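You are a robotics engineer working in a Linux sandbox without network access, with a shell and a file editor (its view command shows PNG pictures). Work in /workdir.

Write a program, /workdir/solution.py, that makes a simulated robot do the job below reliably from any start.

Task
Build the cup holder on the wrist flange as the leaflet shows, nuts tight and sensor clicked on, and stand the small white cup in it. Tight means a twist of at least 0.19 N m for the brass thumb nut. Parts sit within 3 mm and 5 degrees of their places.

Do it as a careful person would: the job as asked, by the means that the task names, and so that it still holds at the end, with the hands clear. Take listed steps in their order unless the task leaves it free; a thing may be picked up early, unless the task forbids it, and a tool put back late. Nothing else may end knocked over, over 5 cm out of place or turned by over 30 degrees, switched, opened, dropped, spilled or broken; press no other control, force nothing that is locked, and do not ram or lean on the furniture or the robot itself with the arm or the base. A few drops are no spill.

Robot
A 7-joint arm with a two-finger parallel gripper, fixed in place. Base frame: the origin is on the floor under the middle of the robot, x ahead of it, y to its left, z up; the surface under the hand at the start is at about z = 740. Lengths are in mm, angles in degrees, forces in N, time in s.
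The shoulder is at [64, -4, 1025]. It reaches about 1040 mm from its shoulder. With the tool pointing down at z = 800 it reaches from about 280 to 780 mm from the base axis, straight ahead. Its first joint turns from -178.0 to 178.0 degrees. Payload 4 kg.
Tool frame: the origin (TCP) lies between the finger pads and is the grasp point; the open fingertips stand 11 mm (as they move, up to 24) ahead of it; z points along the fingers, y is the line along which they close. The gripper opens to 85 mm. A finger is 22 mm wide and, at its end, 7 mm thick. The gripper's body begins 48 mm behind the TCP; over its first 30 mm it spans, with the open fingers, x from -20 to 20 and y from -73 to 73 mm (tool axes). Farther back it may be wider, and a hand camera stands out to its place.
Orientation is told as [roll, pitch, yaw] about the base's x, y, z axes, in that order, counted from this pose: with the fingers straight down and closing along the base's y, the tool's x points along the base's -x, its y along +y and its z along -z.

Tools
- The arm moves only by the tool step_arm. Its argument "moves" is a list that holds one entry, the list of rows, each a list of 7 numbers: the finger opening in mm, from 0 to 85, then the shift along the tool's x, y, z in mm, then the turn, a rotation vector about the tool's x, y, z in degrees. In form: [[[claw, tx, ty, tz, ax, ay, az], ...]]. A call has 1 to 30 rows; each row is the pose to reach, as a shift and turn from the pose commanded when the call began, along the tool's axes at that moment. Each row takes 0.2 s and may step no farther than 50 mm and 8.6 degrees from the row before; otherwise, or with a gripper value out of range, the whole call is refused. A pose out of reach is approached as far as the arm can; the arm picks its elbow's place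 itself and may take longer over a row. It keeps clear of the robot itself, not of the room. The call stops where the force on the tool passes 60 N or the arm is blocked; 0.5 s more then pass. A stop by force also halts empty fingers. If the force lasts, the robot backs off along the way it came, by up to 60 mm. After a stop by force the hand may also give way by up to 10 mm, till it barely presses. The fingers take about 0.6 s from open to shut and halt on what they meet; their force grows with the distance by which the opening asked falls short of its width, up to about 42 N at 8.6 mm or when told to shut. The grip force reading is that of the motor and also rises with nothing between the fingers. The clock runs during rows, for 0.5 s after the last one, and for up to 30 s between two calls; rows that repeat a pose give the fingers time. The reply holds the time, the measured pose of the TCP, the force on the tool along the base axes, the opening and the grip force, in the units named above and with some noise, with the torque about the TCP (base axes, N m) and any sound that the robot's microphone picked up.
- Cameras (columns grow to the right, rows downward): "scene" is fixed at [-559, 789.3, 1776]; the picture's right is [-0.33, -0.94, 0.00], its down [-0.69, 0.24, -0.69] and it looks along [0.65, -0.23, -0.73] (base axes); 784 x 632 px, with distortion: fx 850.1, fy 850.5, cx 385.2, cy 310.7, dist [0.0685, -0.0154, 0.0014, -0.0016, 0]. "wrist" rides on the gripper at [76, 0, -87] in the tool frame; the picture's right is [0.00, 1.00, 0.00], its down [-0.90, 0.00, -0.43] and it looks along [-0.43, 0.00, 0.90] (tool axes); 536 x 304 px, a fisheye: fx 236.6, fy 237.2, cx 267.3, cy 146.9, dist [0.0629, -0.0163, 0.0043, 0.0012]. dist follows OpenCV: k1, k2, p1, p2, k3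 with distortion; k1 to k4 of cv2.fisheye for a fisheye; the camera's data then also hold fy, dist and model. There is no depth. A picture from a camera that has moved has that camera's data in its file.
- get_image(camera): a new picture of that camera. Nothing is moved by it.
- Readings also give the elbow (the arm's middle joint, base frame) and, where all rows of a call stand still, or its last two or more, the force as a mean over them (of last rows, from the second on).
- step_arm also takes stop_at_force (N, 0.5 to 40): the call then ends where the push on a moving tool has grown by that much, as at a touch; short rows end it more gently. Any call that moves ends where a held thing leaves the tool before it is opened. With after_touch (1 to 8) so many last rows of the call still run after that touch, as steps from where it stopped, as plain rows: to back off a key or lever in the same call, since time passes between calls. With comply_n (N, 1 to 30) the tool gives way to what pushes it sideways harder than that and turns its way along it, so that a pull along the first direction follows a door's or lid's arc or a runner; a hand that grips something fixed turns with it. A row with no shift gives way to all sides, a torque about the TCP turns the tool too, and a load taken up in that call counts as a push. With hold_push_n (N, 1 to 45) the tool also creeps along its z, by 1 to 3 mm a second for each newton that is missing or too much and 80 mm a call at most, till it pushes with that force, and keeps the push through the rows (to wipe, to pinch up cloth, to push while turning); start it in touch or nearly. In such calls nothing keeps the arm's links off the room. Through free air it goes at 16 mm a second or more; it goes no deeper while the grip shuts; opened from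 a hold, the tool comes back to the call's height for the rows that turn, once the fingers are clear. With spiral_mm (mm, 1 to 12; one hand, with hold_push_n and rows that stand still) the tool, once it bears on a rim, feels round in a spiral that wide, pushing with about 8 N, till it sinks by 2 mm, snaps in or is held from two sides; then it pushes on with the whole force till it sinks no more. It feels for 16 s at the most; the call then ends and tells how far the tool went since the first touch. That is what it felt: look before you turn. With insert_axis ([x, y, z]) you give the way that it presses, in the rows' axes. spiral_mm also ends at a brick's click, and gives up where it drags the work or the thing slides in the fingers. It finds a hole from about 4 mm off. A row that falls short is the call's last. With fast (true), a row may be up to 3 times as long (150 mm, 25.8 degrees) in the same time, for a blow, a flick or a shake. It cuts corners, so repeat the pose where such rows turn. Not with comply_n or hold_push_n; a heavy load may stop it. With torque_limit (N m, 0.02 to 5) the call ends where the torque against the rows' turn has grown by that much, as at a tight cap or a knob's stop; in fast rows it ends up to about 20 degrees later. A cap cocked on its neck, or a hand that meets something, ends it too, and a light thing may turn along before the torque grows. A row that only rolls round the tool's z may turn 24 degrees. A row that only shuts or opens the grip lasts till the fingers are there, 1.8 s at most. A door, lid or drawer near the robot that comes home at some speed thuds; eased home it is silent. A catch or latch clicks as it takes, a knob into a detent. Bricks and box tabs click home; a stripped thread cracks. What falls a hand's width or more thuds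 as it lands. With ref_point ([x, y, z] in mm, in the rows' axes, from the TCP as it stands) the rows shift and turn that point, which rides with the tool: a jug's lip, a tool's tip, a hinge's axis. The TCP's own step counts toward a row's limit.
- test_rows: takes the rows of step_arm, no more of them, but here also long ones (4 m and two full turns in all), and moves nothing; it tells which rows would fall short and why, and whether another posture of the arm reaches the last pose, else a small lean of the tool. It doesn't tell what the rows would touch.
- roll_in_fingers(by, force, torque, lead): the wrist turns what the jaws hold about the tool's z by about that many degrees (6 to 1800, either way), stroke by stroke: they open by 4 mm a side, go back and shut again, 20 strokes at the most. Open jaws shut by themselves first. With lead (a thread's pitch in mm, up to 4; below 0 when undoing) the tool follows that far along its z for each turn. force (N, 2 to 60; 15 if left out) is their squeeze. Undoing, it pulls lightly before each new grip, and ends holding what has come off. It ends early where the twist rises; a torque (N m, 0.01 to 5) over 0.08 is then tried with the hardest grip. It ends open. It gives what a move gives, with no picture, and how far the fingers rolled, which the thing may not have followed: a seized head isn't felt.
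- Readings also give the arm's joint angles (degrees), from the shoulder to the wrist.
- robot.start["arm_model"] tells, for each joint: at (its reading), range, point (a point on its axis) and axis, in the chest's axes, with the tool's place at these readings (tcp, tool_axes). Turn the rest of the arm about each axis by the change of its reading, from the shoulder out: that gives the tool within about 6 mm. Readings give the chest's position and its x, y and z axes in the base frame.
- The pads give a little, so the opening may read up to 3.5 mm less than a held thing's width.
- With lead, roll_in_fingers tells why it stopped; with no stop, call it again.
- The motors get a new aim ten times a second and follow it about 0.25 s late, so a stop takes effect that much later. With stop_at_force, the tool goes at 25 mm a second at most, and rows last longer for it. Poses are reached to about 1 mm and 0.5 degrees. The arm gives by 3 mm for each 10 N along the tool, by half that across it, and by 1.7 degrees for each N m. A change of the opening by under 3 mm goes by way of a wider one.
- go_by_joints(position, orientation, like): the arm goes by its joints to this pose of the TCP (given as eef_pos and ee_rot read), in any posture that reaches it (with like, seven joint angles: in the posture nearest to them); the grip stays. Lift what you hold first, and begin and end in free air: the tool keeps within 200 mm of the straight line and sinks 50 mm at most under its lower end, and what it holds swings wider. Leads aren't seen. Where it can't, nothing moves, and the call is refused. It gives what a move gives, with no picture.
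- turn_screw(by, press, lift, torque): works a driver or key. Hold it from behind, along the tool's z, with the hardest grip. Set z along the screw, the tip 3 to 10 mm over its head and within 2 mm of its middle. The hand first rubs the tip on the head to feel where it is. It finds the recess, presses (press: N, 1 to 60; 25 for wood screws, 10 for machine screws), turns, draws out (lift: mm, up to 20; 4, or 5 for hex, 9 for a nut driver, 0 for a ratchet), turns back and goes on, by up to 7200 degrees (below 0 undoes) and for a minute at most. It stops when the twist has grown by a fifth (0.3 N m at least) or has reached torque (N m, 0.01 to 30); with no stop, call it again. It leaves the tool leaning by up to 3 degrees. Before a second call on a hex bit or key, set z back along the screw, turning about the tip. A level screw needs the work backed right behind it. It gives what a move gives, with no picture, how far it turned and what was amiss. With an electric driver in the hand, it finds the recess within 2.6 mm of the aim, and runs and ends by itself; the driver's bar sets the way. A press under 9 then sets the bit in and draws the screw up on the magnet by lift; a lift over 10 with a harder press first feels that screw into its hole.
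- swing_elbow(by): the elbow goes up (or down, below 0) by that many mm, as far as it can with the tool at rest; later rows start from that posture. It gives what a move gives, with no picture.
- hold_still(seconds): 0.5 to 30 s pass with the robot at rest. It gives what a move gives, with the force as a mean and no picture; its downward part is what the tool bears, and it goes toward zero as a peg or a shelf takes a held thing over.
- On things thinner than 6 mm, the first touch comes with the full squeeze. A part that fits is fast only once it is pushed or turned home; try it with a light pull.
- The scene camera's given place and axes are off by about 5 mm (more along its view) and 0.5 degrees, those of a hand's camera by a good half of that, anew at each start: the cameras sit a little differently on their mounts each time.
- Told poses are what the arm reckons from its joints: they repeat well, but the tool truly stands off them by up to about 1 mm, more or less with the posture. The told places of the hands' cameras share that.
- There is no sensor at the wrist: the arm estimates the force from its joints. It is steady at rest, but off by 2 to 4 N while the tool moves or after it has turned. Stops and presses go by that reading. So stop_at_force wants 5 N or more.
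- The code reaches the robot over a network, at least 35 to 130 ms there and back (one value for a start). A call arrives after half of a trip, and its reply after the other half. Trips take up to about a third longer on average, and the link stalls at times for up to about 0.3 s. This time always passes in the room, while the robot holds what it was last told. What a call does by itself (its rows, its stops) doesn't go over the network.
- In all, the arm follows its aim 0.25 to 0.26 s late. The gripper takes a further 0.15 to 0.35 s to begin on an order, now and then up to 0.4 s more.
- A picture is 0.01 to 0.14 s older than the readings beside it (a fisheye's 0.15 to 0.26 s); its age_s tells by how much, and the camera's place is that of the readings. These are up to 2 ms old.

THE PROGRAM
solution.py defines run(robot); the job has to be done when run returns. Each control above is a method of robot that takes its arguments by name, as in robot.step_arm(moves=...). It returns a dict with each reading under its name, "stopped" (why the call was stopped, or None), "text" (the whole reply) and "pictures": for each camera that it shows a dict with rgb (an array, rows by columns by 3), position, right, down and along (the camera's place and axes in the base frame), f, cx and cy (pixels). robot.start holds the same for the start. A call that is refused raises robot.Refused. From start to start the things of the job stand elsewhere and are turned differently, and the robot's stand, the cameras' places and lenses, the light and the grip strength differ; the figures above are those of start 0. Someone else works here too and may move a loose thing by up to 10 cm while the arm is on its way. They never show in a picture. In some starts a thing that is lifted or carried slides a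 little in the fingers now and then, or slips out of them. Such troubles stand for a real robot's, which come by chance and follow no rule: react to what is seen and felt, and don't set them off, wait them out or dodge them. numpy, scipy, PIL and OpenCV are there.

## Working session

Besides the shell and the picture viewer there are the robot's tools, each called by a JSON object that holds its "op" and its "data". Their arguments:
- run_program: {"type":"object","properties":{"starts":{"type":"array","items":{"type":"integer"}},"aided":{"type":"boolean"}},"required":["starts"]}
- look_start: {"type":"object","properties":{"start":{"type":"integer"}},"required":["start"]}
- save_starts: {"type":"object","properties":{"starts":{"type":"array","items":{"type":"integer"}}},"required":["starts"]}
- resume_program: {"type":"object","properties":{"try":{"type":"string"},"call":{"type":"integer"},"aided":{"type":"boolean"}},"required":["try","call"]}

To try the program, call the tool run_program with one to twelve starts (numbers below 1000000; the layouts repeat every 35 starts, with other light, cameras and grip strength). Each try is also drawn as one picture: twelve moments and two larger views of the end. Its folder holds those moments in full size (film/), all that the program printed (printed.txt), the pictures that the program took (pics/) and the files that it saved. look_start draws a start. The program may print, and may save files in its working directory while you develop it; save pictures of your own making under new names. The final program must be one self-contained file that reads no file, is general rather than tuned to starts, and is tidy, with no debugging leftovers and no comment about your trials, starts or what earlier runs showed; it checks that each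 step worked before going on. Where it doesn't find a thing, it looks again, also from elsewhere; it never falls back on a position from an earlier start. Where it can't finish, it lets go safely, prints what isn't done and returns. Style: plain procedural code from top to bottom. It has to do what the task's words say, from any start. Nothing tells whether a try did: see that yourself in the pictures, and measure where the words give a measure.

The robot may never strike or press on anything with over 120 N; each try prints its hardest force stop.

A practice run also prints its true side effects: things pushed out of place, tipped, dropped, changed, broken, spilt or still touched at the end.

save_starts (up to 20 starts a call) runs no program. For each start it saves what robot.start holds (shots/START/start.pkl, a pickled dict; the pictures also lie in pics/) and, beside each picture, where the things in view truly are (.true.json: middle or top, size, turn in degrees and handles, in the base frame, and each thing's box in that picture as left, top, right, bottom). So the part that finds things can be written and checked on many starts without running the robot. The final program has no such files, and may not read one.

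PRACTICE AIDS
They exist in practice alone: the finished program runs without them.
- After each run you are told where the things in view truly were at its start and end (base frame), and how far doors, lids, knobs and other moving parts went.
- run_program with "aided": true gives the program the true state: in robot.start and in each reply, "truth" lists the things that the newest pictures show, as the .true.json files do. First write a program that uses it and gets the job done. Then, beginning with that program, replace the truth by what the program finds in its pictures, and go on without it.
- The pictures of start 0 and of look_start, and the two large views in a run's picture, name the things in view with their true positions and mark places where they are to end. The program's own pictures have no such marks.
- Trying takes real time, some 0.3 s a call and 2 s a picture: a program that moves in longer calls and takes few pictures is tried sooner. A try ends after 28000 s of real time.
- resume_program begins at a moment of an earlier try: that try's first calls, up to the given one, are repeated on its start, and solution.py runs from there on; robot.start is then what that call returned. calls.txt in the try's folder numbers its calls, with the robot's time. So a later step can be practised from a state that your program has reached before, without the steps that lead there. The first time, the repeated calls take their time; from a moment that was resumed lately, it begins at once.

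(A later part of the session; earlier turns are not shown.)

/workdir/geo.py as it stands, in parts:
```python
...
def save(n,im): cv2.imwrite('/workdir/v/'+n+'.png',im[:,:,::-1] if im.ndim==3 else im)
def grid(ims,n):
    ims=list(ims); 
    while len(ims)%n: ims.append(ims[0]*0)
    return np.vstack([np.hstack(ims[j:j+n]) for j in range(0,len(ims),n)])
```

View /workdir/v/t.png

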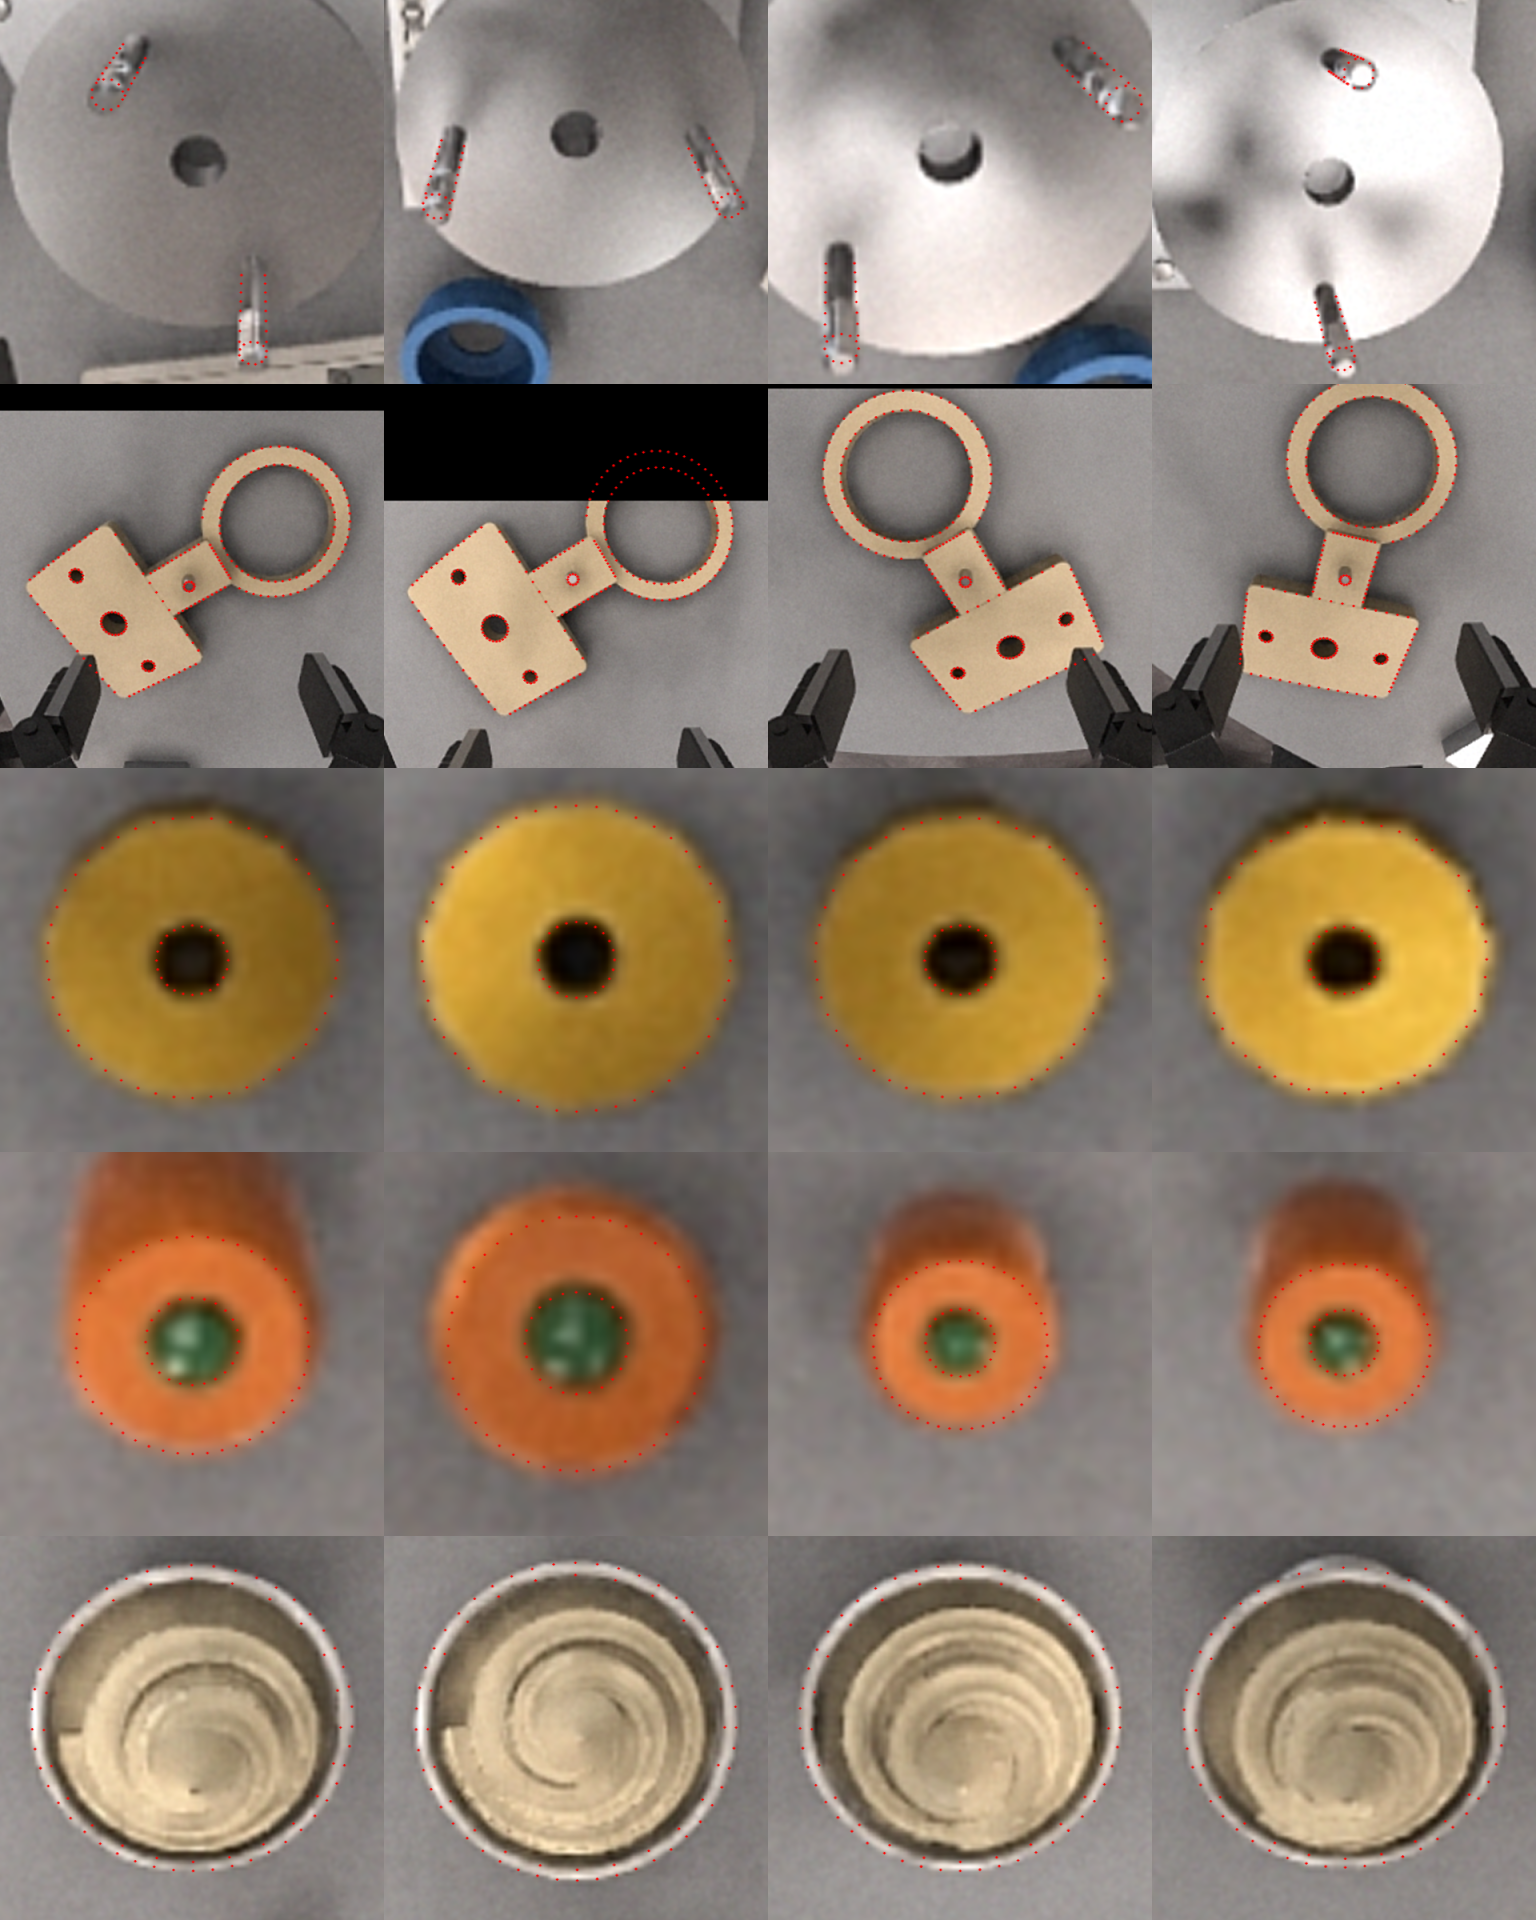

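```bash
cd /workdir; cat > devlib.py <<'E'
import numpy as np, pickle, time
from scipy.spatial.transform import Rotation as Rot
R0=np.diag([-1.,1,-1])
def rot(r): return Rot.from_euler('xyz',r,degrees=True).as_matrix()@R0
S={}; log=[]
def init(robot,g=85):
    S.update(robot=robot,r=robot.start,g=g)
def show(tag,r):
    S['r']=r
    extra=[l for l in r['text'].split('\n') if l.split(':')[0] not in ('time_s','eef_pos','ee_rot','wrist_force','wrist_torque','width','gripper_force','joint angles','elbow','chest position','chest axes',"joints allow a turn about the tool's z of")]
    print(tag,r['time_s'],r['eef_pos'],r['ee_rot'],'F',r['wrist_force'],'T',r['wrist_torque'],'w',r['width'],r['gripper_force'],'j7',r['joint angles'][6],extra)
def step(rows,tag='',**k):
    r=S['robot'].step_arm(moves=[[list(map(float,x)) for x in rows]],**k); show(tag,r); return r
def go(p,yaw,tilt=0,g=None,v=35,tag='go',**k):
    if g is not None: S['g']=g
    r=S['r']; R=rot(r['ee_rot']); d=R.T@(np.array(p,float)-r['eef_pos']); w=Rot.from_matrix(R.T@rot([0,tilt,yaw])).as_rotvec(degrees=True)
    n=int(max(np.linalg.norm(d)/v,np.linalg.norm(w)/8))+1
    return step([[S['g'],*(d*k/n),*(w*k/n)] for k in range(1,n+1)],tag,**k)
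def fine(p,yaw,tilt=0,n=3):
    go(p,yaw,tilt)
    for i in range(n):
        if np.linalg.norm(np.array(p)-S['r']['eef_pos'])<.25: break
        go(p,yaw,tilt,tag=' fine')
def grip(g,n=3):
    S['g']=g; return step([[g,0,0,0,0,0,0]]*n,'grip')
def up(d,v=30):
    n=int(abs(d)/v)+1; u=rot(S['r']['ee_rot']).T@[0,0,d]
    return step([[S['g'],*(u*k/n),0,0,0] for k in range(1,n+1)],'up')
def pic(name,cam='wrist'):
    r=S['robot'].hold_still(seconds=.5); S['r']=r
    q=S['robot'].get_image(camera=cam)
    log.append((name,r['eef_pos'],r['ee_rot'],q['pictures'][cam],q.get('truth'),r['width'],r['joint angles']))
    pickle.dump(log,open('log.pkl','wb'))
    return q
def where(n,k=0):
    t=[t for t in pic('s','scene')['truth']+pic('w')['truth'] if n in t['name']][k]
    print('TRUTH',t); return np.array(t['centre'][:2]),t['yaw']
def U(a): return np.array([np.cos(np.radians(a)),np.sin(np.radians(a))])
def tip(w): return 11+np.sqrt(56.7**2-(w/2-5.4)**2)-43.2
C=np.array([417.4,502.2])
E
cat > body.py <<'E'
def run(robot):
    init(robot)
    go([300,600,950],-107,0,40)
    go([255,800,900],-107,25); p,_=where('pin')
    t=25; d=-U(-107)
    def at(p,z): return [*(p-d*14*np.sin(np.radians(t))),z+14*np.cos(np.radians(t))]
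    go(at(p,820),-107,t); fine(at(p,769),-107,t); pic('pin_pre')
    grip(0); up(40); pic('pin_held')
    q=np.array([220,690.])
    go(at(q,809),-107,t); fine(at(q,773),-107,t)
    go(at(q,762),-107,t,v=2,stop_at_force=6,tag='touch')
    grip(40); up(60); q,_=where('pin')
    go([*q,850],-135); fine([*q,788],-135); pic('pin_pre2'); grip(0); up(60); pic('pin_held2')
    go([*q,925],-135); go([*C,925],-135); fine([*C,872],-135); pic('pin_over')
    step([[0,0,0,0,0,0,0]]*3,'spiral',hold_push_n=12,spiral_mm=3)
    pic('pin_in'); grip(30); up(70); where('pin')
    p,y=where('spacer'); y=y+90-360
    go([*C,930],y,0,75); go([*p,900],y);p,_=where('spacer'); fine([*p,743+tip(56)],y); pic('sp_pre'); grip(0); up(40); pic('sp_held')
    go([*p,900],y); go([*C,900],-135); fine([*C,860+3+tip(56)],-135); pic('sp_over')
    step([[0,0,0,0,0,0,0]]*3,'spiral',hold_push_n=12,spiral_mm=3)
    pic('sp_in'); grip(75); up(70); where('spacer')
    p,y=where('arm'); y=y-360; p=p+U(y)*(44-49.5)
    go([*C,930],-200,0,50); go([*p,900],y); fine([*p,743+tip(24)],y); pic('arm_pre'); grip(0); up(40); pic('arm_held')
    n=C+44*U(-45)
    go([*p,900],y); go([*(p+n)/2,900],-160); go([*n,900],-45); fine([*n,860+3+tip(24)],-45); pic('arm_over')
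    step([[0,0,0,0,0,0,0]]*3,'spiral',hold_push_n=12,spiral_mm=3)
    pic('arm_in'); grip(50); up(70); where('arm')
E
cat devlib.py body.py > solution.py
```

```text
(no output)
```

{"op": "run_program", "data": {"starts": [0], "aided": true}}

```text
start 0: the program ran to its end; ended at 178 s after 123 calls; force stops 0; side effects: none; picture: runs/006_start0/film.png
truly, at the start (base frame, mm): brass centring pin middle [255.0, 834.0, 760.0], turned -40.0 degrees; black spacer plate middle [277.0, 401.0, 746.0], turned 169.0 degrees; beige ring arm middle [90.0, 648.0, 750.0], turned 76.0 degrees; blue ring liner middle [479.0, 391.0, 752.0], turned -124.0 degrees; small white vanilla cup middle [400.0, 280.0, 781.0], turned -135.0 degrees; brass thumb nut middle [318.0, 605.0, 747.0], turned -83.0 degrees; brass thumb nut middle [521.0, 320.0, 747.0], turned -49.0 degrees; orange cup sensor middle [476.0, 235.0, 751.0], turned -175.0 degrees; steel pin block middle [191.0, 502.0, 748.0], turned -45.0 degrees
truly, at the end (base frame, mm): brass centring pin middle [417.0, 502.0, 828.0], turned -33.0 degrees; black spacer plate middle [417.0, 502.0, 826.0], turned 136.0 degrees; beige ring arm middle [452.0, 467.0, 842.0], turned -44.0 degrees; blue ring liner middle [479.0, 391.0, 752.0], turned -124.0 degrees; small white vanilla cup middle [400.0, 280.0, 781.0], turned -135.0 degrees; brass thumb nut middle [318.0, 605.0, 747.0], turned -83.0 degrees; brass thumb nut middle [521.0, 320.0, 747.0], turned -49.0 degrees; orange cup sensor middle [476.0, 235.0, 751.0], turned -175.0 degrees; leaflet middle [531.0, 721.0, 873.0], turned -62.0 degrees; steel pin block middle [191.0, 502.0, 748.0], turned -45.0 degrees
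 648.0, 750.0], 'size': [155.0, 84.0, 20.0], 'yaw': 76.0, 'tilt': 0, 'foot_top_z': [740.0, 759.0]}
go 124.5 [418.1, 501.7, 930.1] [-0.2, 0.0, 160.1] F [-1.7, 2.3, -0.5] T [-0.44, -0.3, 0.03] w 50.0 0.2 j7 -64.6 []
go 128.1 [88.7, 642.0, 900.4] [0.1, 0.2, 76.2] F [-1.1, 1.5, 0.6] T [-0.3, -0.29, -0.06] w 50.0 0.0 j7 -175.3 []
go 130.2 [88.3, 642.6, 766.7] [0.0, 0.0, 75.8] F [-1.5, 0.8, 1.3] T [-0.06, -0.4, -0.08] w 50.0 0.0 j7 -171.7 []
 fine 131.0 [88.4, 642.7, 766.8] [0.0, 0.0, 76.3] F [-1.5, 0.5, 1.2] T [-0.08, -0.43, -0.06] w 50.0 0.0 j7 -171.3 []
 fine 131.8 [88.3, 642.8, 768.0] [0.1, 0.0, 75.8] F [-0.9, 0.3, 0.4] T [-0.12, -0.25, -0.08] w 50.0 0.1 j7 -171.8 []
 fine 132.6 [89.3, 642.3, 766.5] [0.0, 0.0, 76.3] F [-0.9, 1.5, 0.1] T [-0.41, -0.18, 0.06] w 50.0 0.0 j7 -171.1 []
grip 135.6 [89.2, 642.4, 767.0] [0.1, 0.0, 76.3] F [-0.5, 2.3, 0.7] T [-0.35, -0.26, 0.04] w 24.0 41.9 j7 -171.2 ['mean force: [-1.01, 1.88, 0.19]']
up 136.8 [88.9, 642.8, 807.1] [0.0, 0.0, 76.3] F [0.2, 0.6, -0.6] T [-0.13, -0.12, 0.03] w 24.0 42.1 j7 -172.3 []
go 139.2 [88.5, 642.1, 899.6] [0.0, -0.1, 75.8] F [-0.3, 1.1, -1.7] T [-0.13, -0.18, -0.03] w 24.0 41.9 j7 -175.6 []
go 143.8 [268.2, 557.4, 900.1] [0.2, -0.1, -160.2] F [-1.3, 1.5, 0.0] T [-0.25, -0.2, -0.13] w 24.0 41.9 j7 -42.4 []
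go 147.3 [448.7, 471.8, 899.0] [0.2, 0.0, -44.9] F [-1.0, 1.8, 0.2] T [-0.51, -0.29, -0.09] w 24.0 41.6 j7 79.0 []
go 148.1 [448.1, 470.6, 888.1] [0.3, -0.1, -45.0] F [-0.7, 2.1, -0.4] T [-0.38, -0.22, 0.04] w 24.0 41.7 j7 78.7 []
 fine 148.9 [448.5, 471.6, 886.4] [-0.5, 0.2, -45.0] F [-0.3, 1.4, -0.9] T [-0.28, -0.17, 0.05] w 24.0 41.9 j7 79.0 []
 fine 149.7 [448.4, 470.8, 887.3] [0.2, -0.1, -45.0] F [0.5, 1.4, -0.6] T [-0.22, -0.02, -0.12] w 24.0 41.9 j7 78.7 []
 fine 150.5 [448.5, 470.8, 887.1] [0.2, -0.1, -45.0] F [0.2, 1.3, -0.5] T [-0.18, -0.13, -0.1] w 24.0 42.0 j7 78.7 []
spiral 170.5 [448.2, 471.1, 857.9] [0.2, 1.2, -44.0] F [5.5, 3.8, 6.0] T [-0.36, -0.14, -0.53] w 24.0 41.7 j7 79.6 ['mean force: [1.02, -0.46, 6.69]', 'the tool went since the first touch: [-0.5, -0.3, -0.7]']
grip 174.2 [448.2, 471.1, 858.0] [0.2, 1.2, -44.0] F [-1.3, 1.9, -0.2] T [-0.36, -0.27, 0.03] w 50.0 0.1 j7 79.5 ['mean force: [-1.08, 1.86, -0.29]']
up 175.4 [443.1, 470.4, 922.8] [-0.4, 1.5, -44.1] F [-0.8, -0.4, 1.5] T [-0.05, -0.29, -0.07] w 50.0 0.0 j7 79.8 []
TRUTH {'name': 'beige ring arm', 'centre': [452.0, 467.0, 842.0], 'size': [155.0, 84.0, 20.0], 'yaw': -44.0, 'tilt': 0, 'foot_top_z': [832.0, 852.0]}
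```

```bash
cd /workdir; cut -c1-250 runs/006_start0/printed.txt | head -62;  python3 -c "
from geo import *
L=pickle.load(open('runs/006_start0/log.pkl','rb'))
L=[l for l in L if len(l[0])>1]
save('t',grid([cv2.putText(cv2.resize(l[3]['rgb'][:,118:418],None,fx=1.6,fy=1.6,interpolation=cv2.INTER_CUBIC),l[0],(5,20),0,.7,(255,0,0),2) for l in L],4))
"
```

```text
go 3.4 [299.4, 600.1, 949.1] [0.0, -0.1, -107.2] F [-1.7, 1.2, 0.1] T [-0.11, -0.41, -0.09] w 40.4 0.1 j7 9.7 []
go 5.4 [255.7, 799.4, 901.4] [0.3, 25.2, -106.9] F [-1.2, 2.7, -1.0] T [-0.35, -0.28, -0.3] w 40.4 0.1 j7 0.0 []
TRUTH {'name': 'brass centring pin', 'centre': [255.0, 834.0, 760.0], 'size': [12.0, 12.0, 40.0], 'yaw': -40.0, 'tilt': 0, 'foot_top_z': [740.0, 780.0]}
go 9.1 [252.7, 828.0, 832.7] [-0.4, 24.9, -107.1] F [-1.9, 1.6, -1.8] T [0.02, -0.26, -0.21] w 40.4 0.0 j7 -2.0 []
go 10.1 [254.0, 829.1, 781.5] [0.2, 25.0, -106.8] F [-2.5, 2.6, 1.1] T [-0.38, -0.42, -0.18] w 40.4 0.1 j7 -1.8 []
 fine 10.9 [252.9, 828.0, 781.4] [0.2, 25.0, -106.9] F [-1.9, 3.5, 0.2] T [-0.45, -0.33, -0.27] w 40.4 0.0 j7 -1.8 []
 fine 11.7 [253.1, 828.0, 781.5] [-0.4, 25.0, -107.1] F [-1.7, 2.2, 0.4] T [-0.32, -0.3, -0.26] w 40.4 0.0 j7 -1.5 []
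 fine 12.5 [253.6, 829.1, 781.7] [0.2, 25.0, -106.9] F [-0.7, 1.1, 0.0] T [-0.11, -0.09, -0.3] w 40.4 0.1 j7 -1.9 []
grip 15.5 [253.5, 829.2, 781.9] [0.2, 25.0, -107.4] F [-0.8, 0.8, 0.1] T [-0.05, -0.15, -0.29] w 12.0 41.4 j7 -2.5 ['mean force: [-0.76, 0.76, 0.15]']
up 16.5 [253.9, 828.8, 822.3] [0.2, 25.0, -107.4] F [-2.4, 2.7, -0.9] T [-0.3, -0.41, -0.43] w 12.0 42.0 j7 -2.8 []
go 20.2 [220.2, 683.9, 823.0] [0.1, 25.0, -106.9] F [-4.0, 2.5, -1.6] T [-0.23, -0.53, -0.46] w 12.0 41.4 j7 6.0 []
go 22.0 [217.5, 684.0, 785.1] [0.1, 25.0, -106.9] F [-1.2, 1.3, -1.4] T [-0.06, -0.25, -0.07] w 12.0 41.5 j7 6.2 []
 fine 22.8 [217.5, 685.0, 785.0] [0.1, 25.0, -106.9] F [-0.8, 1.0, -1.8] T [-0.04, -0.18, -0.17] w 12.0 41.2 j7 6.2 []
 fine 24.3 [218.3, 683.9, 785.3] [-0.5, 25.0, -107.1] F [-0.3, 0.1, -2.5] T [0.08, -0.03, -0.03] w 12.0 41.3 j7 6.7 []
 fine 25.1 [218.5, 684.0, 785.1] [0.1, 25.0, -106.9] F [-0.4, 0.3, -1.4] T [0.02, 0.07, -0.05] w 12.0 41.2 j7 6.3 []
touch 27.0 [218.5, 684.6, 782.0] [0.1, 25.0, -106.9] F [-2.0, 1.2, 1.7] T [-0.22, -0.44, -0.17] w 12.0 41.9 j7 6.2 ["stopped in row 6: the force on the tool changed by as much as was asked; the commanded pose now lies on the row's line, as far along 
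grip 28.8 [218.6, 684.7, 782.0] [0.1, 25.0, -106.9] F [-1.4, 1.5, 1.2] T [-0.21, -0.31, -0.18] w 40.4 0.1 j7 6.2 ['mean force: [-1.87, 1.71, 1.29]']
up 29.9 [218.1, 684.3, 841.0] [0.1, 24.9, -106.9] F [-2.8, 1.7, -0.7] T [-0.22, -0.57, -0.28] w 40.4 0.1 j7 4.8 []
TRUTH {'name': 'brass centring pin', 'centre': [220.0, 690.0, 760.0], 'size': [12.0, 12.0, 40.0], 'yaw': -39.0, 'tilt': 0, 'foot_top_z': [740.0, 780.0]}
go 34.0 [219.5, 690.2, 850.1] [0.0, 0.2, -135.1] F [-2.1, -1.7, 0.9] T [0.21, -0.44, -0.1] w 40.4 0.0 j7 -28.9 []
go 35.0 [220.0, 690.1, 787.9] [0.2, -0.3, -135.0] F [-3.0, 0.3, -0.3] T [-0.08, -0.43, 0.02] w 40.4 0.1 j7 -28.3 []
grip 38.0 [220.0, 689.9, 788.1] [0.2, -0.2, -135.0] F [-2.3, 0.0, -0.8] T [-0.08, -0.33, -0.09] w 12.0 42.2 j7 -28.3 ['mean force: [-2.15, 0.04, -0.74]']
up 39.4 [220.9, 689.4, 847.7] [0.2, -0.3, -135.1] F [-1.0, 0.8, -0.5] T [-0.23, -0.29, 0.01] w 12.0 41.8 j7 -29.1 []
go 42.8 [219.5, 688.2, 923.7] [-0.4, 0.1, -135.0] F [-1.2, 0.6, -0.7] T [-0.05, -0.21, -0.2] w 12.0 41.9 j7 -31.7 []
go 45.3 [418.3, 503.5, 927.1] [0.2, -0.2, -135.0] F [-2.7, 2.7, 1.1] T [-0.41, -0.37, 0.03] w 12.0 41.8 j7 -4.4 []
go 46.3 [417.1, 503.3, 872.6] [0.0, 0.0, -135.0] F [-2.1, 1.7, 1.3] T [-0.21, -0.39, -0.12] w 12.0 41.8 j7 -4.0 []
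 fine 47.1 [417.4, 501.1, 870.6] [0.0, -0.1, -135.0] F [-1.0, 2.5, 1.0] T [-0.4, -0.16, 0.0] w 12.0 42.1 j7 -3.9 []
 fine 47.9 [417.7, 502.1, 872.8] [0.0, -0.1, -135.0] F [-0.8, 2.8, -0.3] T [-0.46, -0.13, -0.07] w 12.0 41.6 j7 -4.0 []
 fine 48.7 [416.6, 502.4, 871.8] [0.0, -0.1, -135.0] F [-1.1, 1.9, 0.4] T [-0.32, -0.19, -0.03] w 12.0 41.8 j7 -4.0 []
spiral 61.2 [415.7, 499.3, 855.1] [-0.9, 1.6, -134.8] F [-2.6, 1.0, -0.3] T [-0.04, -0.31, 0.04] w 11.6 42.0 j7 -3.2 ['mean force: [-2.08, -0.29, 7.86]', 'the tool went since the first touch: [-1.5, -2.9, -0.7]', 'stopped in row 3: it sank and bears 
grip 64.0 [415.7, 499.3, 855.2] [-0.9, 1.7, -134.8] F [-3.1, 0.3, 0.0] T [0.05, -0.49, 0.02] w 30.4 0.1 j7 -3.2 ['mean force: [-2.92, 0.77, -0.06]']
up 65.2 [416.3, 499.1, 925.5] [-0.9, 1.7, -134.8] F [-1.9, 1.2, -0.2] T [-0.23, -0.39, -0.15] w 30.4 0.1 j7 -4.1 []
TRUTH {'name': 'brass centring pin', 'centre': [417.0, 502.0, 828.0], 'size': [12.0, 12.0, 40.0], 'yaw': -33.0, 'tilt': 0, 'foot_top_z': [808.0, 848.0]}
TRUTH {'name': 'black spacer plate', 'centre': [277.0, 401.0, 746.0], 'size': [56.0, 84.0, 12.0], 'yaw': 169.0, 'tilt': 0, 'foot_top_z': [740.0, 752.0]}
go 71.5 [417.5, 502.6, 930.5] [-0.1, 0.1, -100.8] F [-1.3, 0.4, 1.6] T [-0.09, -0.3, -0.13] w 75.2 0.0 j7 25.8 []
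go 73.5 [276.3, 400.6, 900.2] [0.0, 0.2, -101.0] F [-0.4, 1.0, 1.4] T [-0.09, -0.15, -0.25] w 75.2 0.0 j7 18.8 []
TRUTH {'name': 'black spacer plate', 'centre': [277.0, 401.0, 746.0], 'size': [56.0, 84.0, 12.0], 'yaw': 169.0, 'tilt': 0, 'foot_top_z': [740.0, 752.0]}
go 78.0 [277.3, 401.0, 763.6] [0.4, -0.3, -101.0] F [0.3, 1.3, -1.6] T [-0.19, -0.02, -0.09] w 75.2 0.1 j7 18.2 []
 fine 78.8 [277.0, 401.0, 762.7] [-0.1, -0.2, -101.0] F [-1.0, 1.6, 0.0] T [-0.23, -0.34, 0.05] w 75.2 0.0 j7 18.7 []
grip 81.6 [277.4, 401.2, 763.1] [-0.1, 0.2, -101.0] F [0.5, 2.4, 1.6] T [-0.41, -0.18, -0.05] w 56.0 41.7 j7 18.8 ['mean force: [-0.25, 1.41, 1.51]']
up 83.4 [276.9, 400.8, 801.7] [-0.1, 0.2, -101.0] F [0.5, 0.0, 0.4] T [-0.06, -0.01, -0.07] w 56.0 41.9 j7 18.5 []
go 85.8 [277.5, 401.0, 900.6] [-0.1, -0.1, -101.1] F [0.9, 1.1, -1.9] T [-0.34, 0.01, -0.24] w 56.0 40.9 j7 18.5 []
go 88.1 [417.6, 502.1, 899.9] [0.0, 0.1, -135.1] F [-2.3, 0.8, -1.0] T [-0.16, -0.46, -0.03] w 56.0 41.8 j7 -5.1 []
go 89.1 [417.0, 502.1, 882.4] [0.0, 0.0, -135.1] F [-1.3, 1.4, 0.0] T [-0.26, -0.15, -0.08] w 56.0 42.1 j7 -5.0 []
 fine 89.9 [417.2, 502.0, 882.9] [0.0, 0.0, -135.1] F [-0.9, 1.5, -0.2] T [-0.27, -0.05, -0.11] w 56.0 42.0 j7 -5.0 []
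 fine 90.9 [418.0, 502.8, 883.7] [0.2, -0.2, -134.7] F [-1.3, -0.9, 0.6] T [-0.02, -0.26, -0.13] w 56.0 41.8 j7 -4.2 []
 fine 92.0 [416.8, 501.9, 881.9] [0.0, 0.0, -135.1] F [-2.6, 0.9, -2.0] T [-0.16, -0.49, 0.03] w 56.0 41.4 j7 -4.4 []
spiral 112.6 [416.6, 502.0, 842.9] [-0.2, 0.7, -134.1] F [0.2, 1.7, 6.1] T [-0.12, -0.32, -0.17] w 56.0 41.6 j7 -3.6 ['mean force: [-2.17, 1.0, 6.05]', 'the tool went since the first touch: [-0.4, -0.7, -0.4]']
grip 115.8 [416.6, 501.7, 842.9] [-0.2, 0.7, -134.0] F [-2.4, 0.2, 0.8] T [0.01, -0.44, -0.05] w 74.8 0.2 j7 -3.5 ['mean force: [-2.3, 0.35, 0.84]']
up 117.1 [414.6, 501.2, 909.4] [-0.2, 0.7, -134.0] F [-1.4, 0.9, 0.6] T [-0.18, -0.27, -0.04] w 74.8 0.1 j7 -4.4 []
TRUTH {'name': 'black spacer plate', 'centre': [417.0, 502.0, 826.0], 'size': [56.0, 84.0, 12.0], 'yaw': 136.0, 'tilt': 0, 'foot_top_z': [820.0, 832.0]}
TRUTH {'name': 'beige ring arm', 'centre': [90.0, 648.0, 750.0], 'size': [155.0, 84.0, 20.0], 'yaw': 76.0, 'tilt': 0, 'foot_top_z': [740.0, 759.0]}
go 124.5 [418.1, 501.7, 930.1] [-0.2, 0.0, 160.1] F [-1.7, 2.3, -0.5] T [-0.44, -0.3, 0.03] w 50.0 0.2 j7 -64.6 []
go 128.1 [88.7, 642.0, 900.4] [0.1, 0.2, 76.2] F [-1.1, 1.5, 0.6] T [-0.3, -0.29, -0.06] w 50.0 0.0 j7 -175.3 []
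go 130.2 [88.3, 642.6, 766.7] [0.0, 0.0, 75.8] F [-1.5, 0.8, 1.3] T [-0.06, -0.4, -0.08] w 50.0 0.0 j7 -171.7 []
 fine 131.0 [88.4, 642.7, 766.8] [0.0, 0.0, 76.3] F [-1.5, 0.5, 1.2] T [-0.08, -0.43, -0.06] w 50.0 0.0 j7 -171.3 []
 fine 131.8 [88.3, 642.8, 768.0] [0.1, 0.0, 75.8] F [-0.9, 0.3, 0.4] T [-0.12, -0.25, -0.08] w 50.0 0.1 j7 -171.8 []
 fine 132.6 [89.3, 642.3, 766.5] [0.0, 0.0, 76.3] F [-0.9, 1.5, 0.1] T [-0.41, -0.18, 0.06] w 50.0 0.0 j7 -171.1 []
grip 135.6 [89.2, 642.4, 767.0] [0.1, 0.0, 76.3] F [-0.5, 2.3, 0.7] T [-0.35, -0.26, 0.04] w 24.0 41.9 j7 -171.2 ['mean force: [-1.01, 1.88, 0.19]']
up 136.8 [88.9, 642.8, 807.1] [0.0, 0.0, 76.3] F [0.2, 0.6, -0.6] T [-0.13, -0.12, 0.03] w 24.0 42.1 j7 -172.3 []
go 139.2 [88.5, 642.1, 899.6] [0.0, -0.1, 75.8] F [-0.3, 1.1, -1.7] T [-0.13, -0.18, -0.03] w 24.0 41.9 j7 -175.6 []
go 143.8 [268.2, 557.4, 900.1] [0.2, -0.1, -160.2] F [-1.3, 1.5, 0.0] T [-0.25, -0.2, -0.13] w 24.0 41.9 j7 -42.4 []
```

View /workdir/v/t.png

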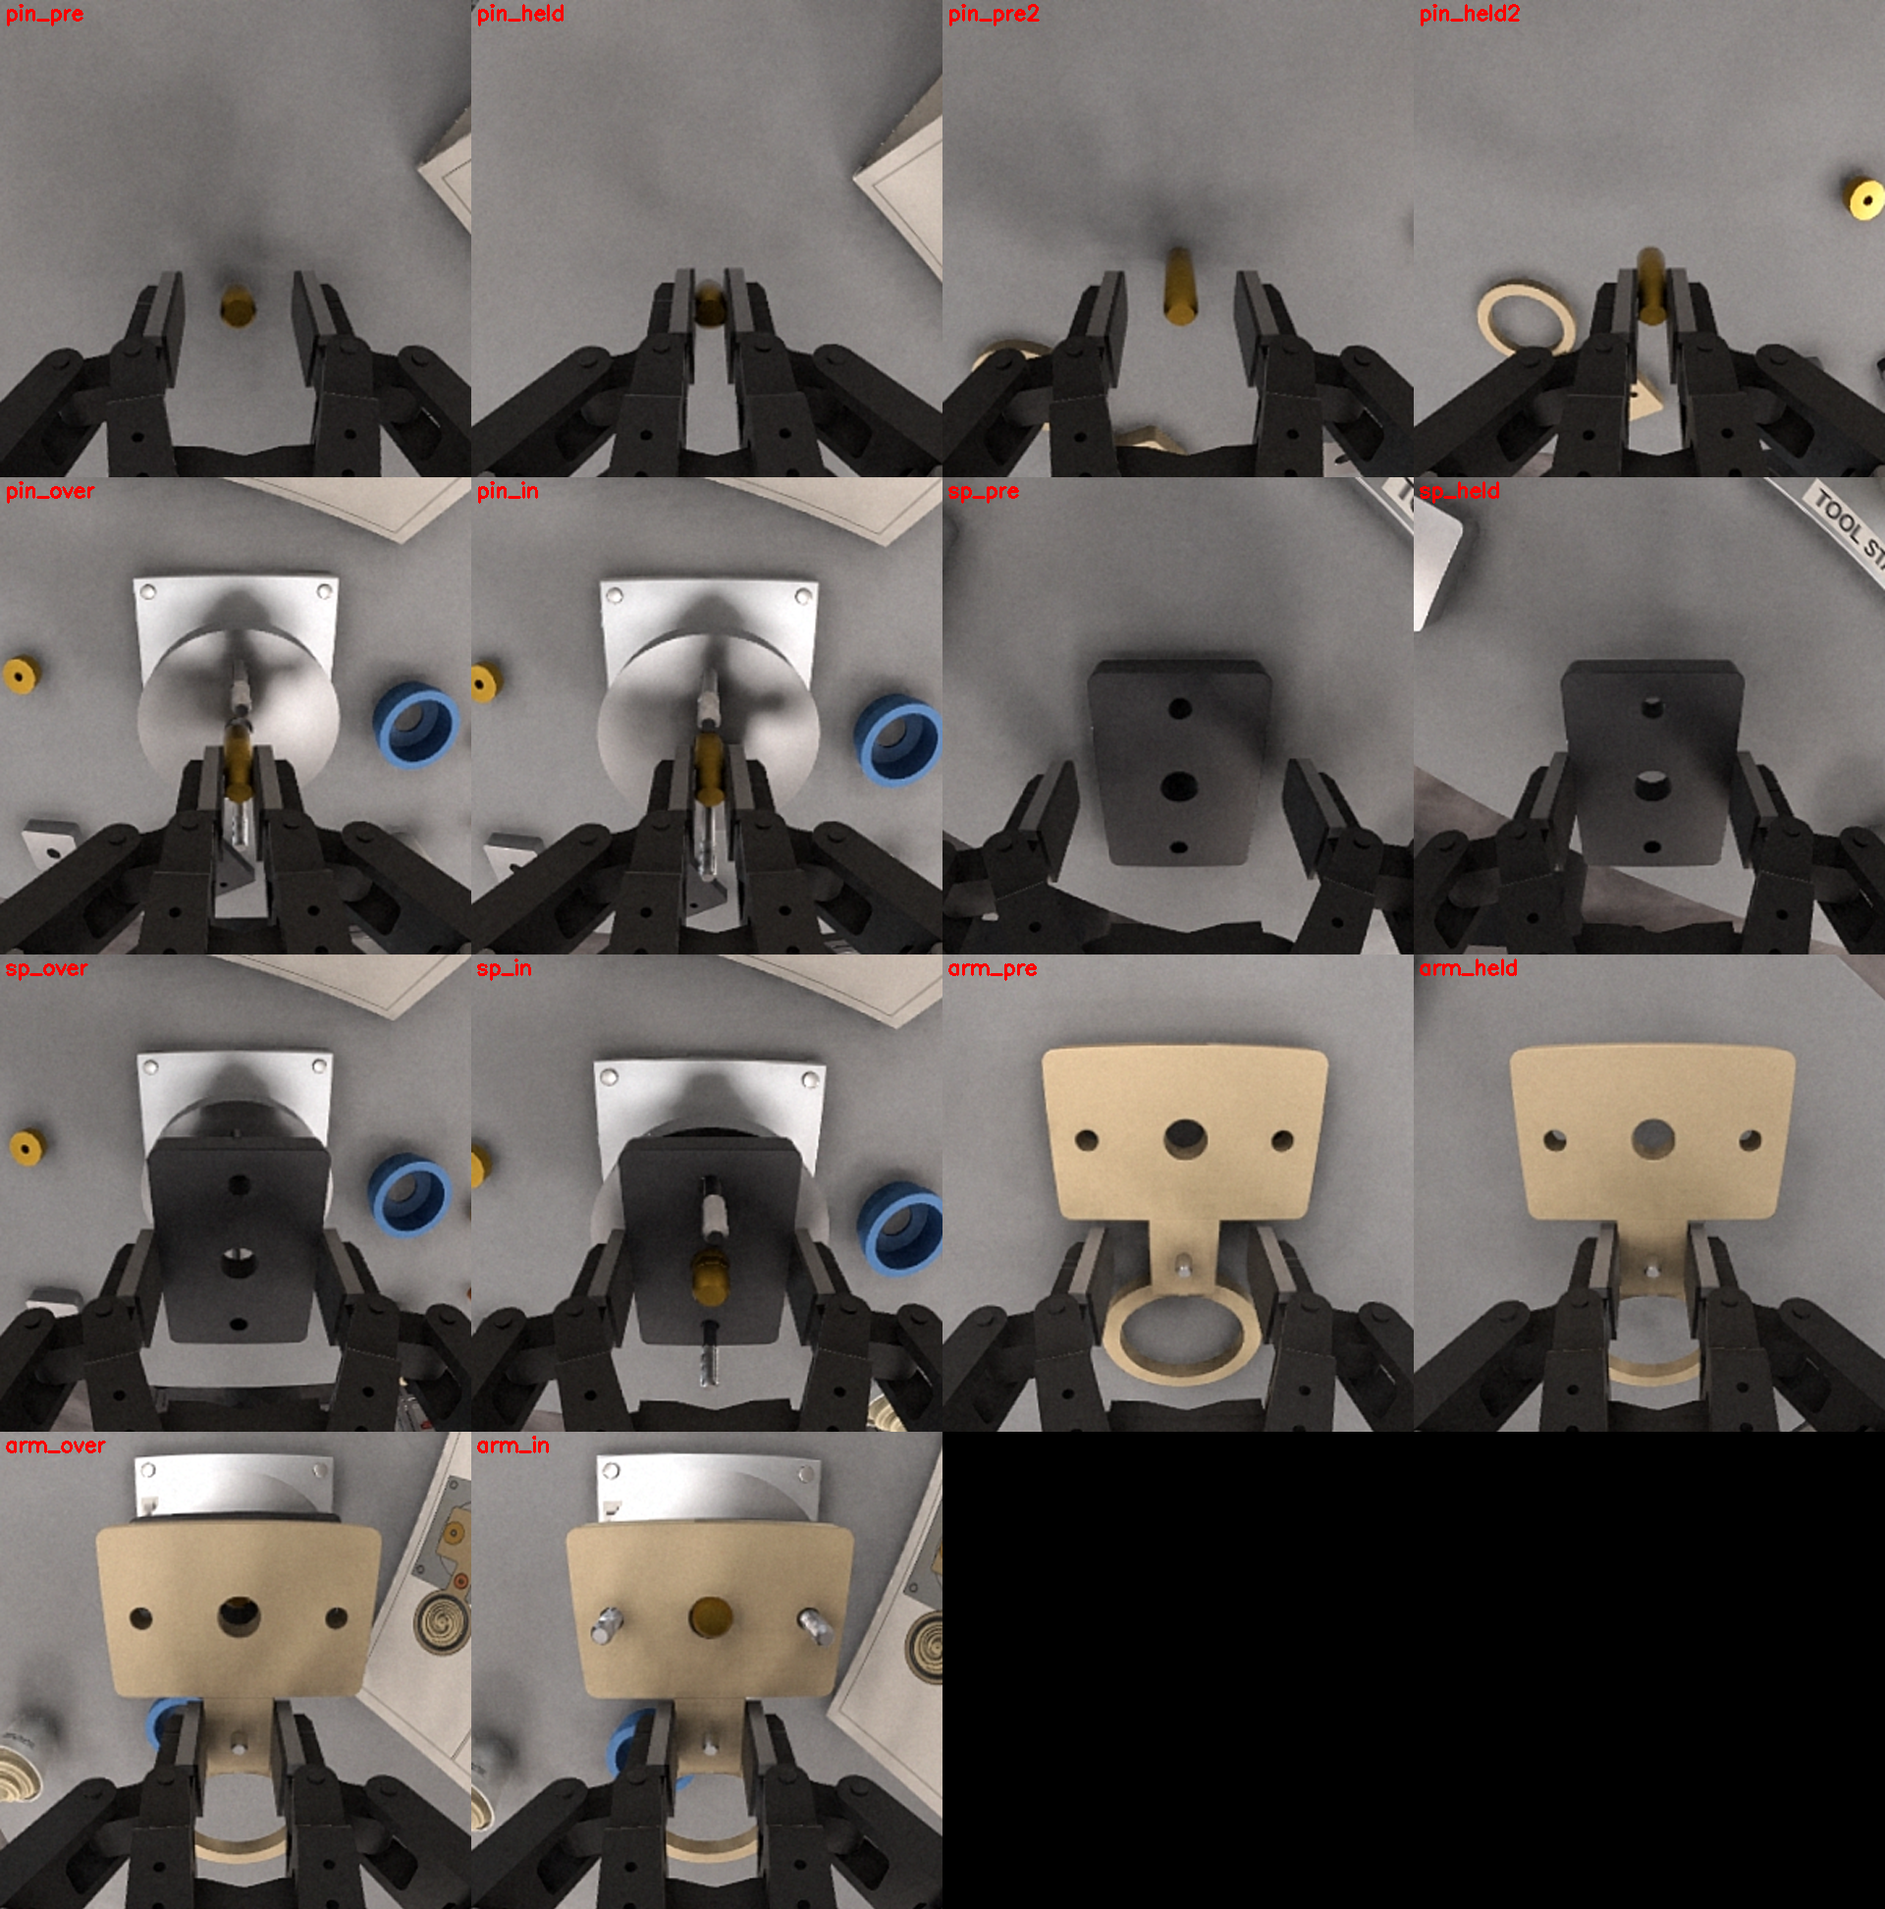

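```bash
cd /workdir; grep -o "stopped in row.*" runs/006_start0/printed.txt; cat > body.py <<'E'
def run(robot):
    init(robot,50)
    p=np.array([318,605.])
    go([400,530,930],-45); go([*p,900],-45); fine([*p,743+tip(24.5)],-45,n=1); pic('pre'); grip(0); up(40); pic('held')
    s=C+30*U(45)
    go([*p,900],-45); go([*s,900],-45); fine([*s,862+3+tip(24.5)],-45,n=1); pic('over')
    step([[0,0,0,k,0,0,0] for k in range(1,16)],'touch',stop_at_force=6)
    pic('on'); where('nut')
    for i in range(4):
        r=robot.roll_in_fingers(by=360,lead=1.0,torque=0.3); show('roll',r); pic('r%d'%i); print([t for t in log[-1][4] if 'nut' in t['name']])
E
cat devlib.py body.py > solution.py
```

```text
stopped in row 6: the force on the tool changed by as much as was asked; the commanded pose now lies on the row's line, as far along as the tool got"]
stopped in row 3: it sank and bears again, or is held from two sides; the commanded pose is now the measured one']
```

{"op": "resume_program", "data": {"try": "runs/006_start0", "call": 122, "aided": true}}

```text
start 0: the program ran to its end; ended at 326 s after 35 calls; force stops 0; side effects: none; picture: runs/007_start0/film.png
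truly, at the start (base frame, mm): brass centring pin middle [255.0, 834.0, 760.0], turned -40.0 degrees; black spacer plate middle [277.0, 401.0, 746.0], turned 169.0 degrees; beige ring arm middle [90.0, 648.0, 750.0], turned 76.0 degrees; blue ring liner middle [479.0, 391.0, 752.0], turned -124.0 degrees; small white vanilla cup middle [400.0, 280.0, 781.0], turned -135.0 degrees; brass thumb nut middle [318.0, 605.0, 747.0], turned -83.0 degrees; brass thumb nut middle [521.0, 320.0, 747.0], turned -49.0 degrees; orange cup sensor middle [476.0, 235.0, 751.0], turned -175.0 degrees; steel pin block middle [191.0, 502.0, 748.0], turned -45.0 degrees
truly, at the end (base frame, mm): brass centring pin middle [417.0, 502.0, 828.0], turned -33.0 degrees; black spacer plate middle [417.0, 502.0, 826.0], turned 136.0 degrees; beige ring arm middle [452.0, 467.0, 842.0], turned -44.0 degrees; blue ring liner middle [479.0, 391.0, 752.0], turned -124.0 degrees; small white vanilla cup middle [400.0, 280.0, 781.0], turned -135.0 degrees; brass thumb nut middle [438.0, 523.0, 853.0], turned -89.0 degrees; brass thumb nut middle [521.0, 320.0, 747.0], turned -49.0 degrees; orange cup sensor middle [476.0, 235.0, 751.0], turned -175.0 degrees; leaflet middle [531.0, 721.0, 873.0], turned -62.0 degrees; steel pin block middle [191.0, 502.0, 748.0], turned -45.0 degrees
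, -0.7] T [-0.32, -0.1, 0.06] w 24.8 41.4 j7 74.8 []
 fine 193.7 [439.3, 523.2, 890.0] [0.0, 0.1, -45.2] F [-0.5, 1.7, -2.0] T [-0.38, -0.1, -0.11] w 24.8 41.6 j7 75.0 []
touch 198.8 [437.7, 523.7, 876.4] [-0.1, 0.1, -45.1] F [0.0, 0.8, 2.5] T [0.02, 0.08, 0.35] w 24.4 41.6 j7 75.3 ["stopped in row 15: the force on the tool changed by as much as was asked; the commanded pose now lies on the row's line, as far along as the tool got"]
TRUTH {'name': 'brass thumb nut', 'centre': [438.0, 523.0, 857.0], 'size': [25.0, 25.0, 15.0], 'yaw': -84.0, 'tilt': 0, 'foot_top_z': [850.0, 865.0]}
roll 225.0 [438.7, 523.2, 875.5] [0.0, 0.0, 134.9] F [-0.3, -0.3, 0.6] T [0.1, -0.13, 0.06] w 37.2 0.1 j7 -91.9 ['mean force: [-0.41, -0.25, 0.77]', 'fingers rolled: 360.0', 'strokes: 3']
[{'name': 'brass thumb nut', 'centre': [438.0, 523.0, 856.0], 'size': [25.0, 25.0, 15.0], 'yaw': -87.0, 'tilt': 0, 'foot_top_z': [849.0, 864.0]}, {'name': 'brass thumb nut', 'centre': [521.0, 320.0, 747.0], 'size': [25.0, 25.0, 15.0], 'yaw': -49.0, 'tilt': 0, 'foot_top_z': [740.0, 755.0]}]
roll 257.9 [438.0, 523.8, 873.6] [-0.2, 0.1, 134.7] F [-1.0, -0.8, 2.2] T [0.29, -0.16, 0.13] w 36.8 0.1 j7 -93.3 ['mean force: [-1.13, -1.05, 2.03]', 'fingers rolled: 360.0', 'strokes: 3']
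[{'name': 'brass thumb nut', 'centre': [438.0, 523.0, 855.0], 'size': [25.0, 25.0, 15.0], 'yaw': -89.0, 'tilt': 0, 'foot_top_z': [848.0, 863.0]}, {'name': 'brass thumb nut', 'centre': [521.0, 320.0, 747.0], 'size': [25.0, 25.0, 15.0], 'yaw': -49.0, 'tilt': 0, 'foot_top_z': [740.0, 755.0]}]
roll 291.8 [438.3, 523.6, 872.4] [-0.1, 0.2, 134.9] F [-0.7, 0.5, 1.1] T [0.02, -0.21, 0.1] w 36.0 0.0 j7 -93.8 ['mean force: [-0.67, 0.6, 1.32]', 'fingers rolled: 360.0', 'strokes: 3']
[{'name': 'brass thumb nut', 'centre': [438.0, 523.0, 854.0], 'size': [25.0, 25.0, 15.0], 'yaw': -89.0, 'tilt': 0, 'foot_top_z': [847.0, 862.0]}, {'name': 'brass thumb nut', 'centre': [521.0, 320.0, 747.0], 'size': [25.0, 25.0, 15.0], 'yaw': -49.0, 'tilt': 0, 'foot_top_z': [740.0, 755.0]}]
roll 325.0 [438.1, 523.6, 871.9] [0.1, 0.7, 135.2] F [1.0, -2.0, 3.8] T [0.4, 0.06, 0.13] w 36.8 0.1 j7 -94.1 ['mean force: [0.42, -1.74, 3.58]', 'fingers rolled: 360.0', 'strokes: 3']
[{'name': 'brass thumb nut', 'centre': [438.0, 523.0, 853.0], 'size': [25.0, 25.0, 15.0], 'yaw': -89.0, 'tilt': 0, 'foot_top_z': [846.0, 861.0]}, {'name': 'brass thumb nut', 'centre': [521.0, 320.0, 747.0], 'size': [25.0, 25.0, 15.0], 'yaw': -49.0, 'tilt': 0, 'foot_top_z': [740.0, 755.0]}]
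```

```bash
cd /workdir; tail -3 runs/007_start0/calls.txt; cat > body.py <<'E'
def T(n):
    print([t for t in pic('w')['truth'] if n in t['name']])
def run(robot):
    init(robot,37)
    r=robot.roll_in_fingers(by=1440,lead=1.0,torque=0.3); show('roll',r); T('nut')
    up(50); print(S['r']['joint angles'])
    p=np.array([521,320.])
    go([450,450,930],-135,0,45); go([*p,900],-90); fine([*p,743+tip(24.5)],-90,n=1); pic('pre'); grip(0); up(40); pic('held')
    s=C-30*U(45)
    go([*p,900],-45); go([*s,900],-45); fine([*s,862+3+tip(24.5)],-45,n=1); pic('over')
    step([[0,0,0,k,0,0,0] for k in range(1,19)],'touch',stop_at_force=6)
    pic('on')
    r=robot.roll_in_fingers(by=1800,lead=1.0,torque=0.3); show('roll',r); T('nut')
    r=robot.roll_in_fingers(by=1800,lead=1.0,torque=0.3); show('roll',r); T('nut')
    S['g']=37; up(50); print(S['r']['joint angles'])
    p=np.array([476,235.])
    go([450,450,930],-135,0,36); go([*p,900],-45); fine([*p,748+tip(16)],-45,n=1); pic('pre'); grip(0); up(40); pic('held')
    s=C+44.5*U(-45)
    go([*p,900],-45); go([*s,900],-45); fine([*s,856+8+tip(16)],-45,n=1); pic('over')
    step([[0,0,0,k,0,0,0] for k in range(1,15)],'touch',stop_at_force=6); T('sensor')
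    for i in range(6):
        step([[0,0,0,1.5,0,0,0]]*3,'push'); 
        if S['r']['wrist_force'][2]>25: break
    T('sensor')
    for i in range(8):
        step([[0,0,0,-1.5,0,0,0]]*3,'pull'); 
        if S['r']['wrist_force'][2]<-5: break
    T('sensor')
E
cat devlib.py body.py > solution.py
```

```text
155 325.0 s roll_in_fingers
156 326.2 s hold_still
157 326.3 s get_image
```

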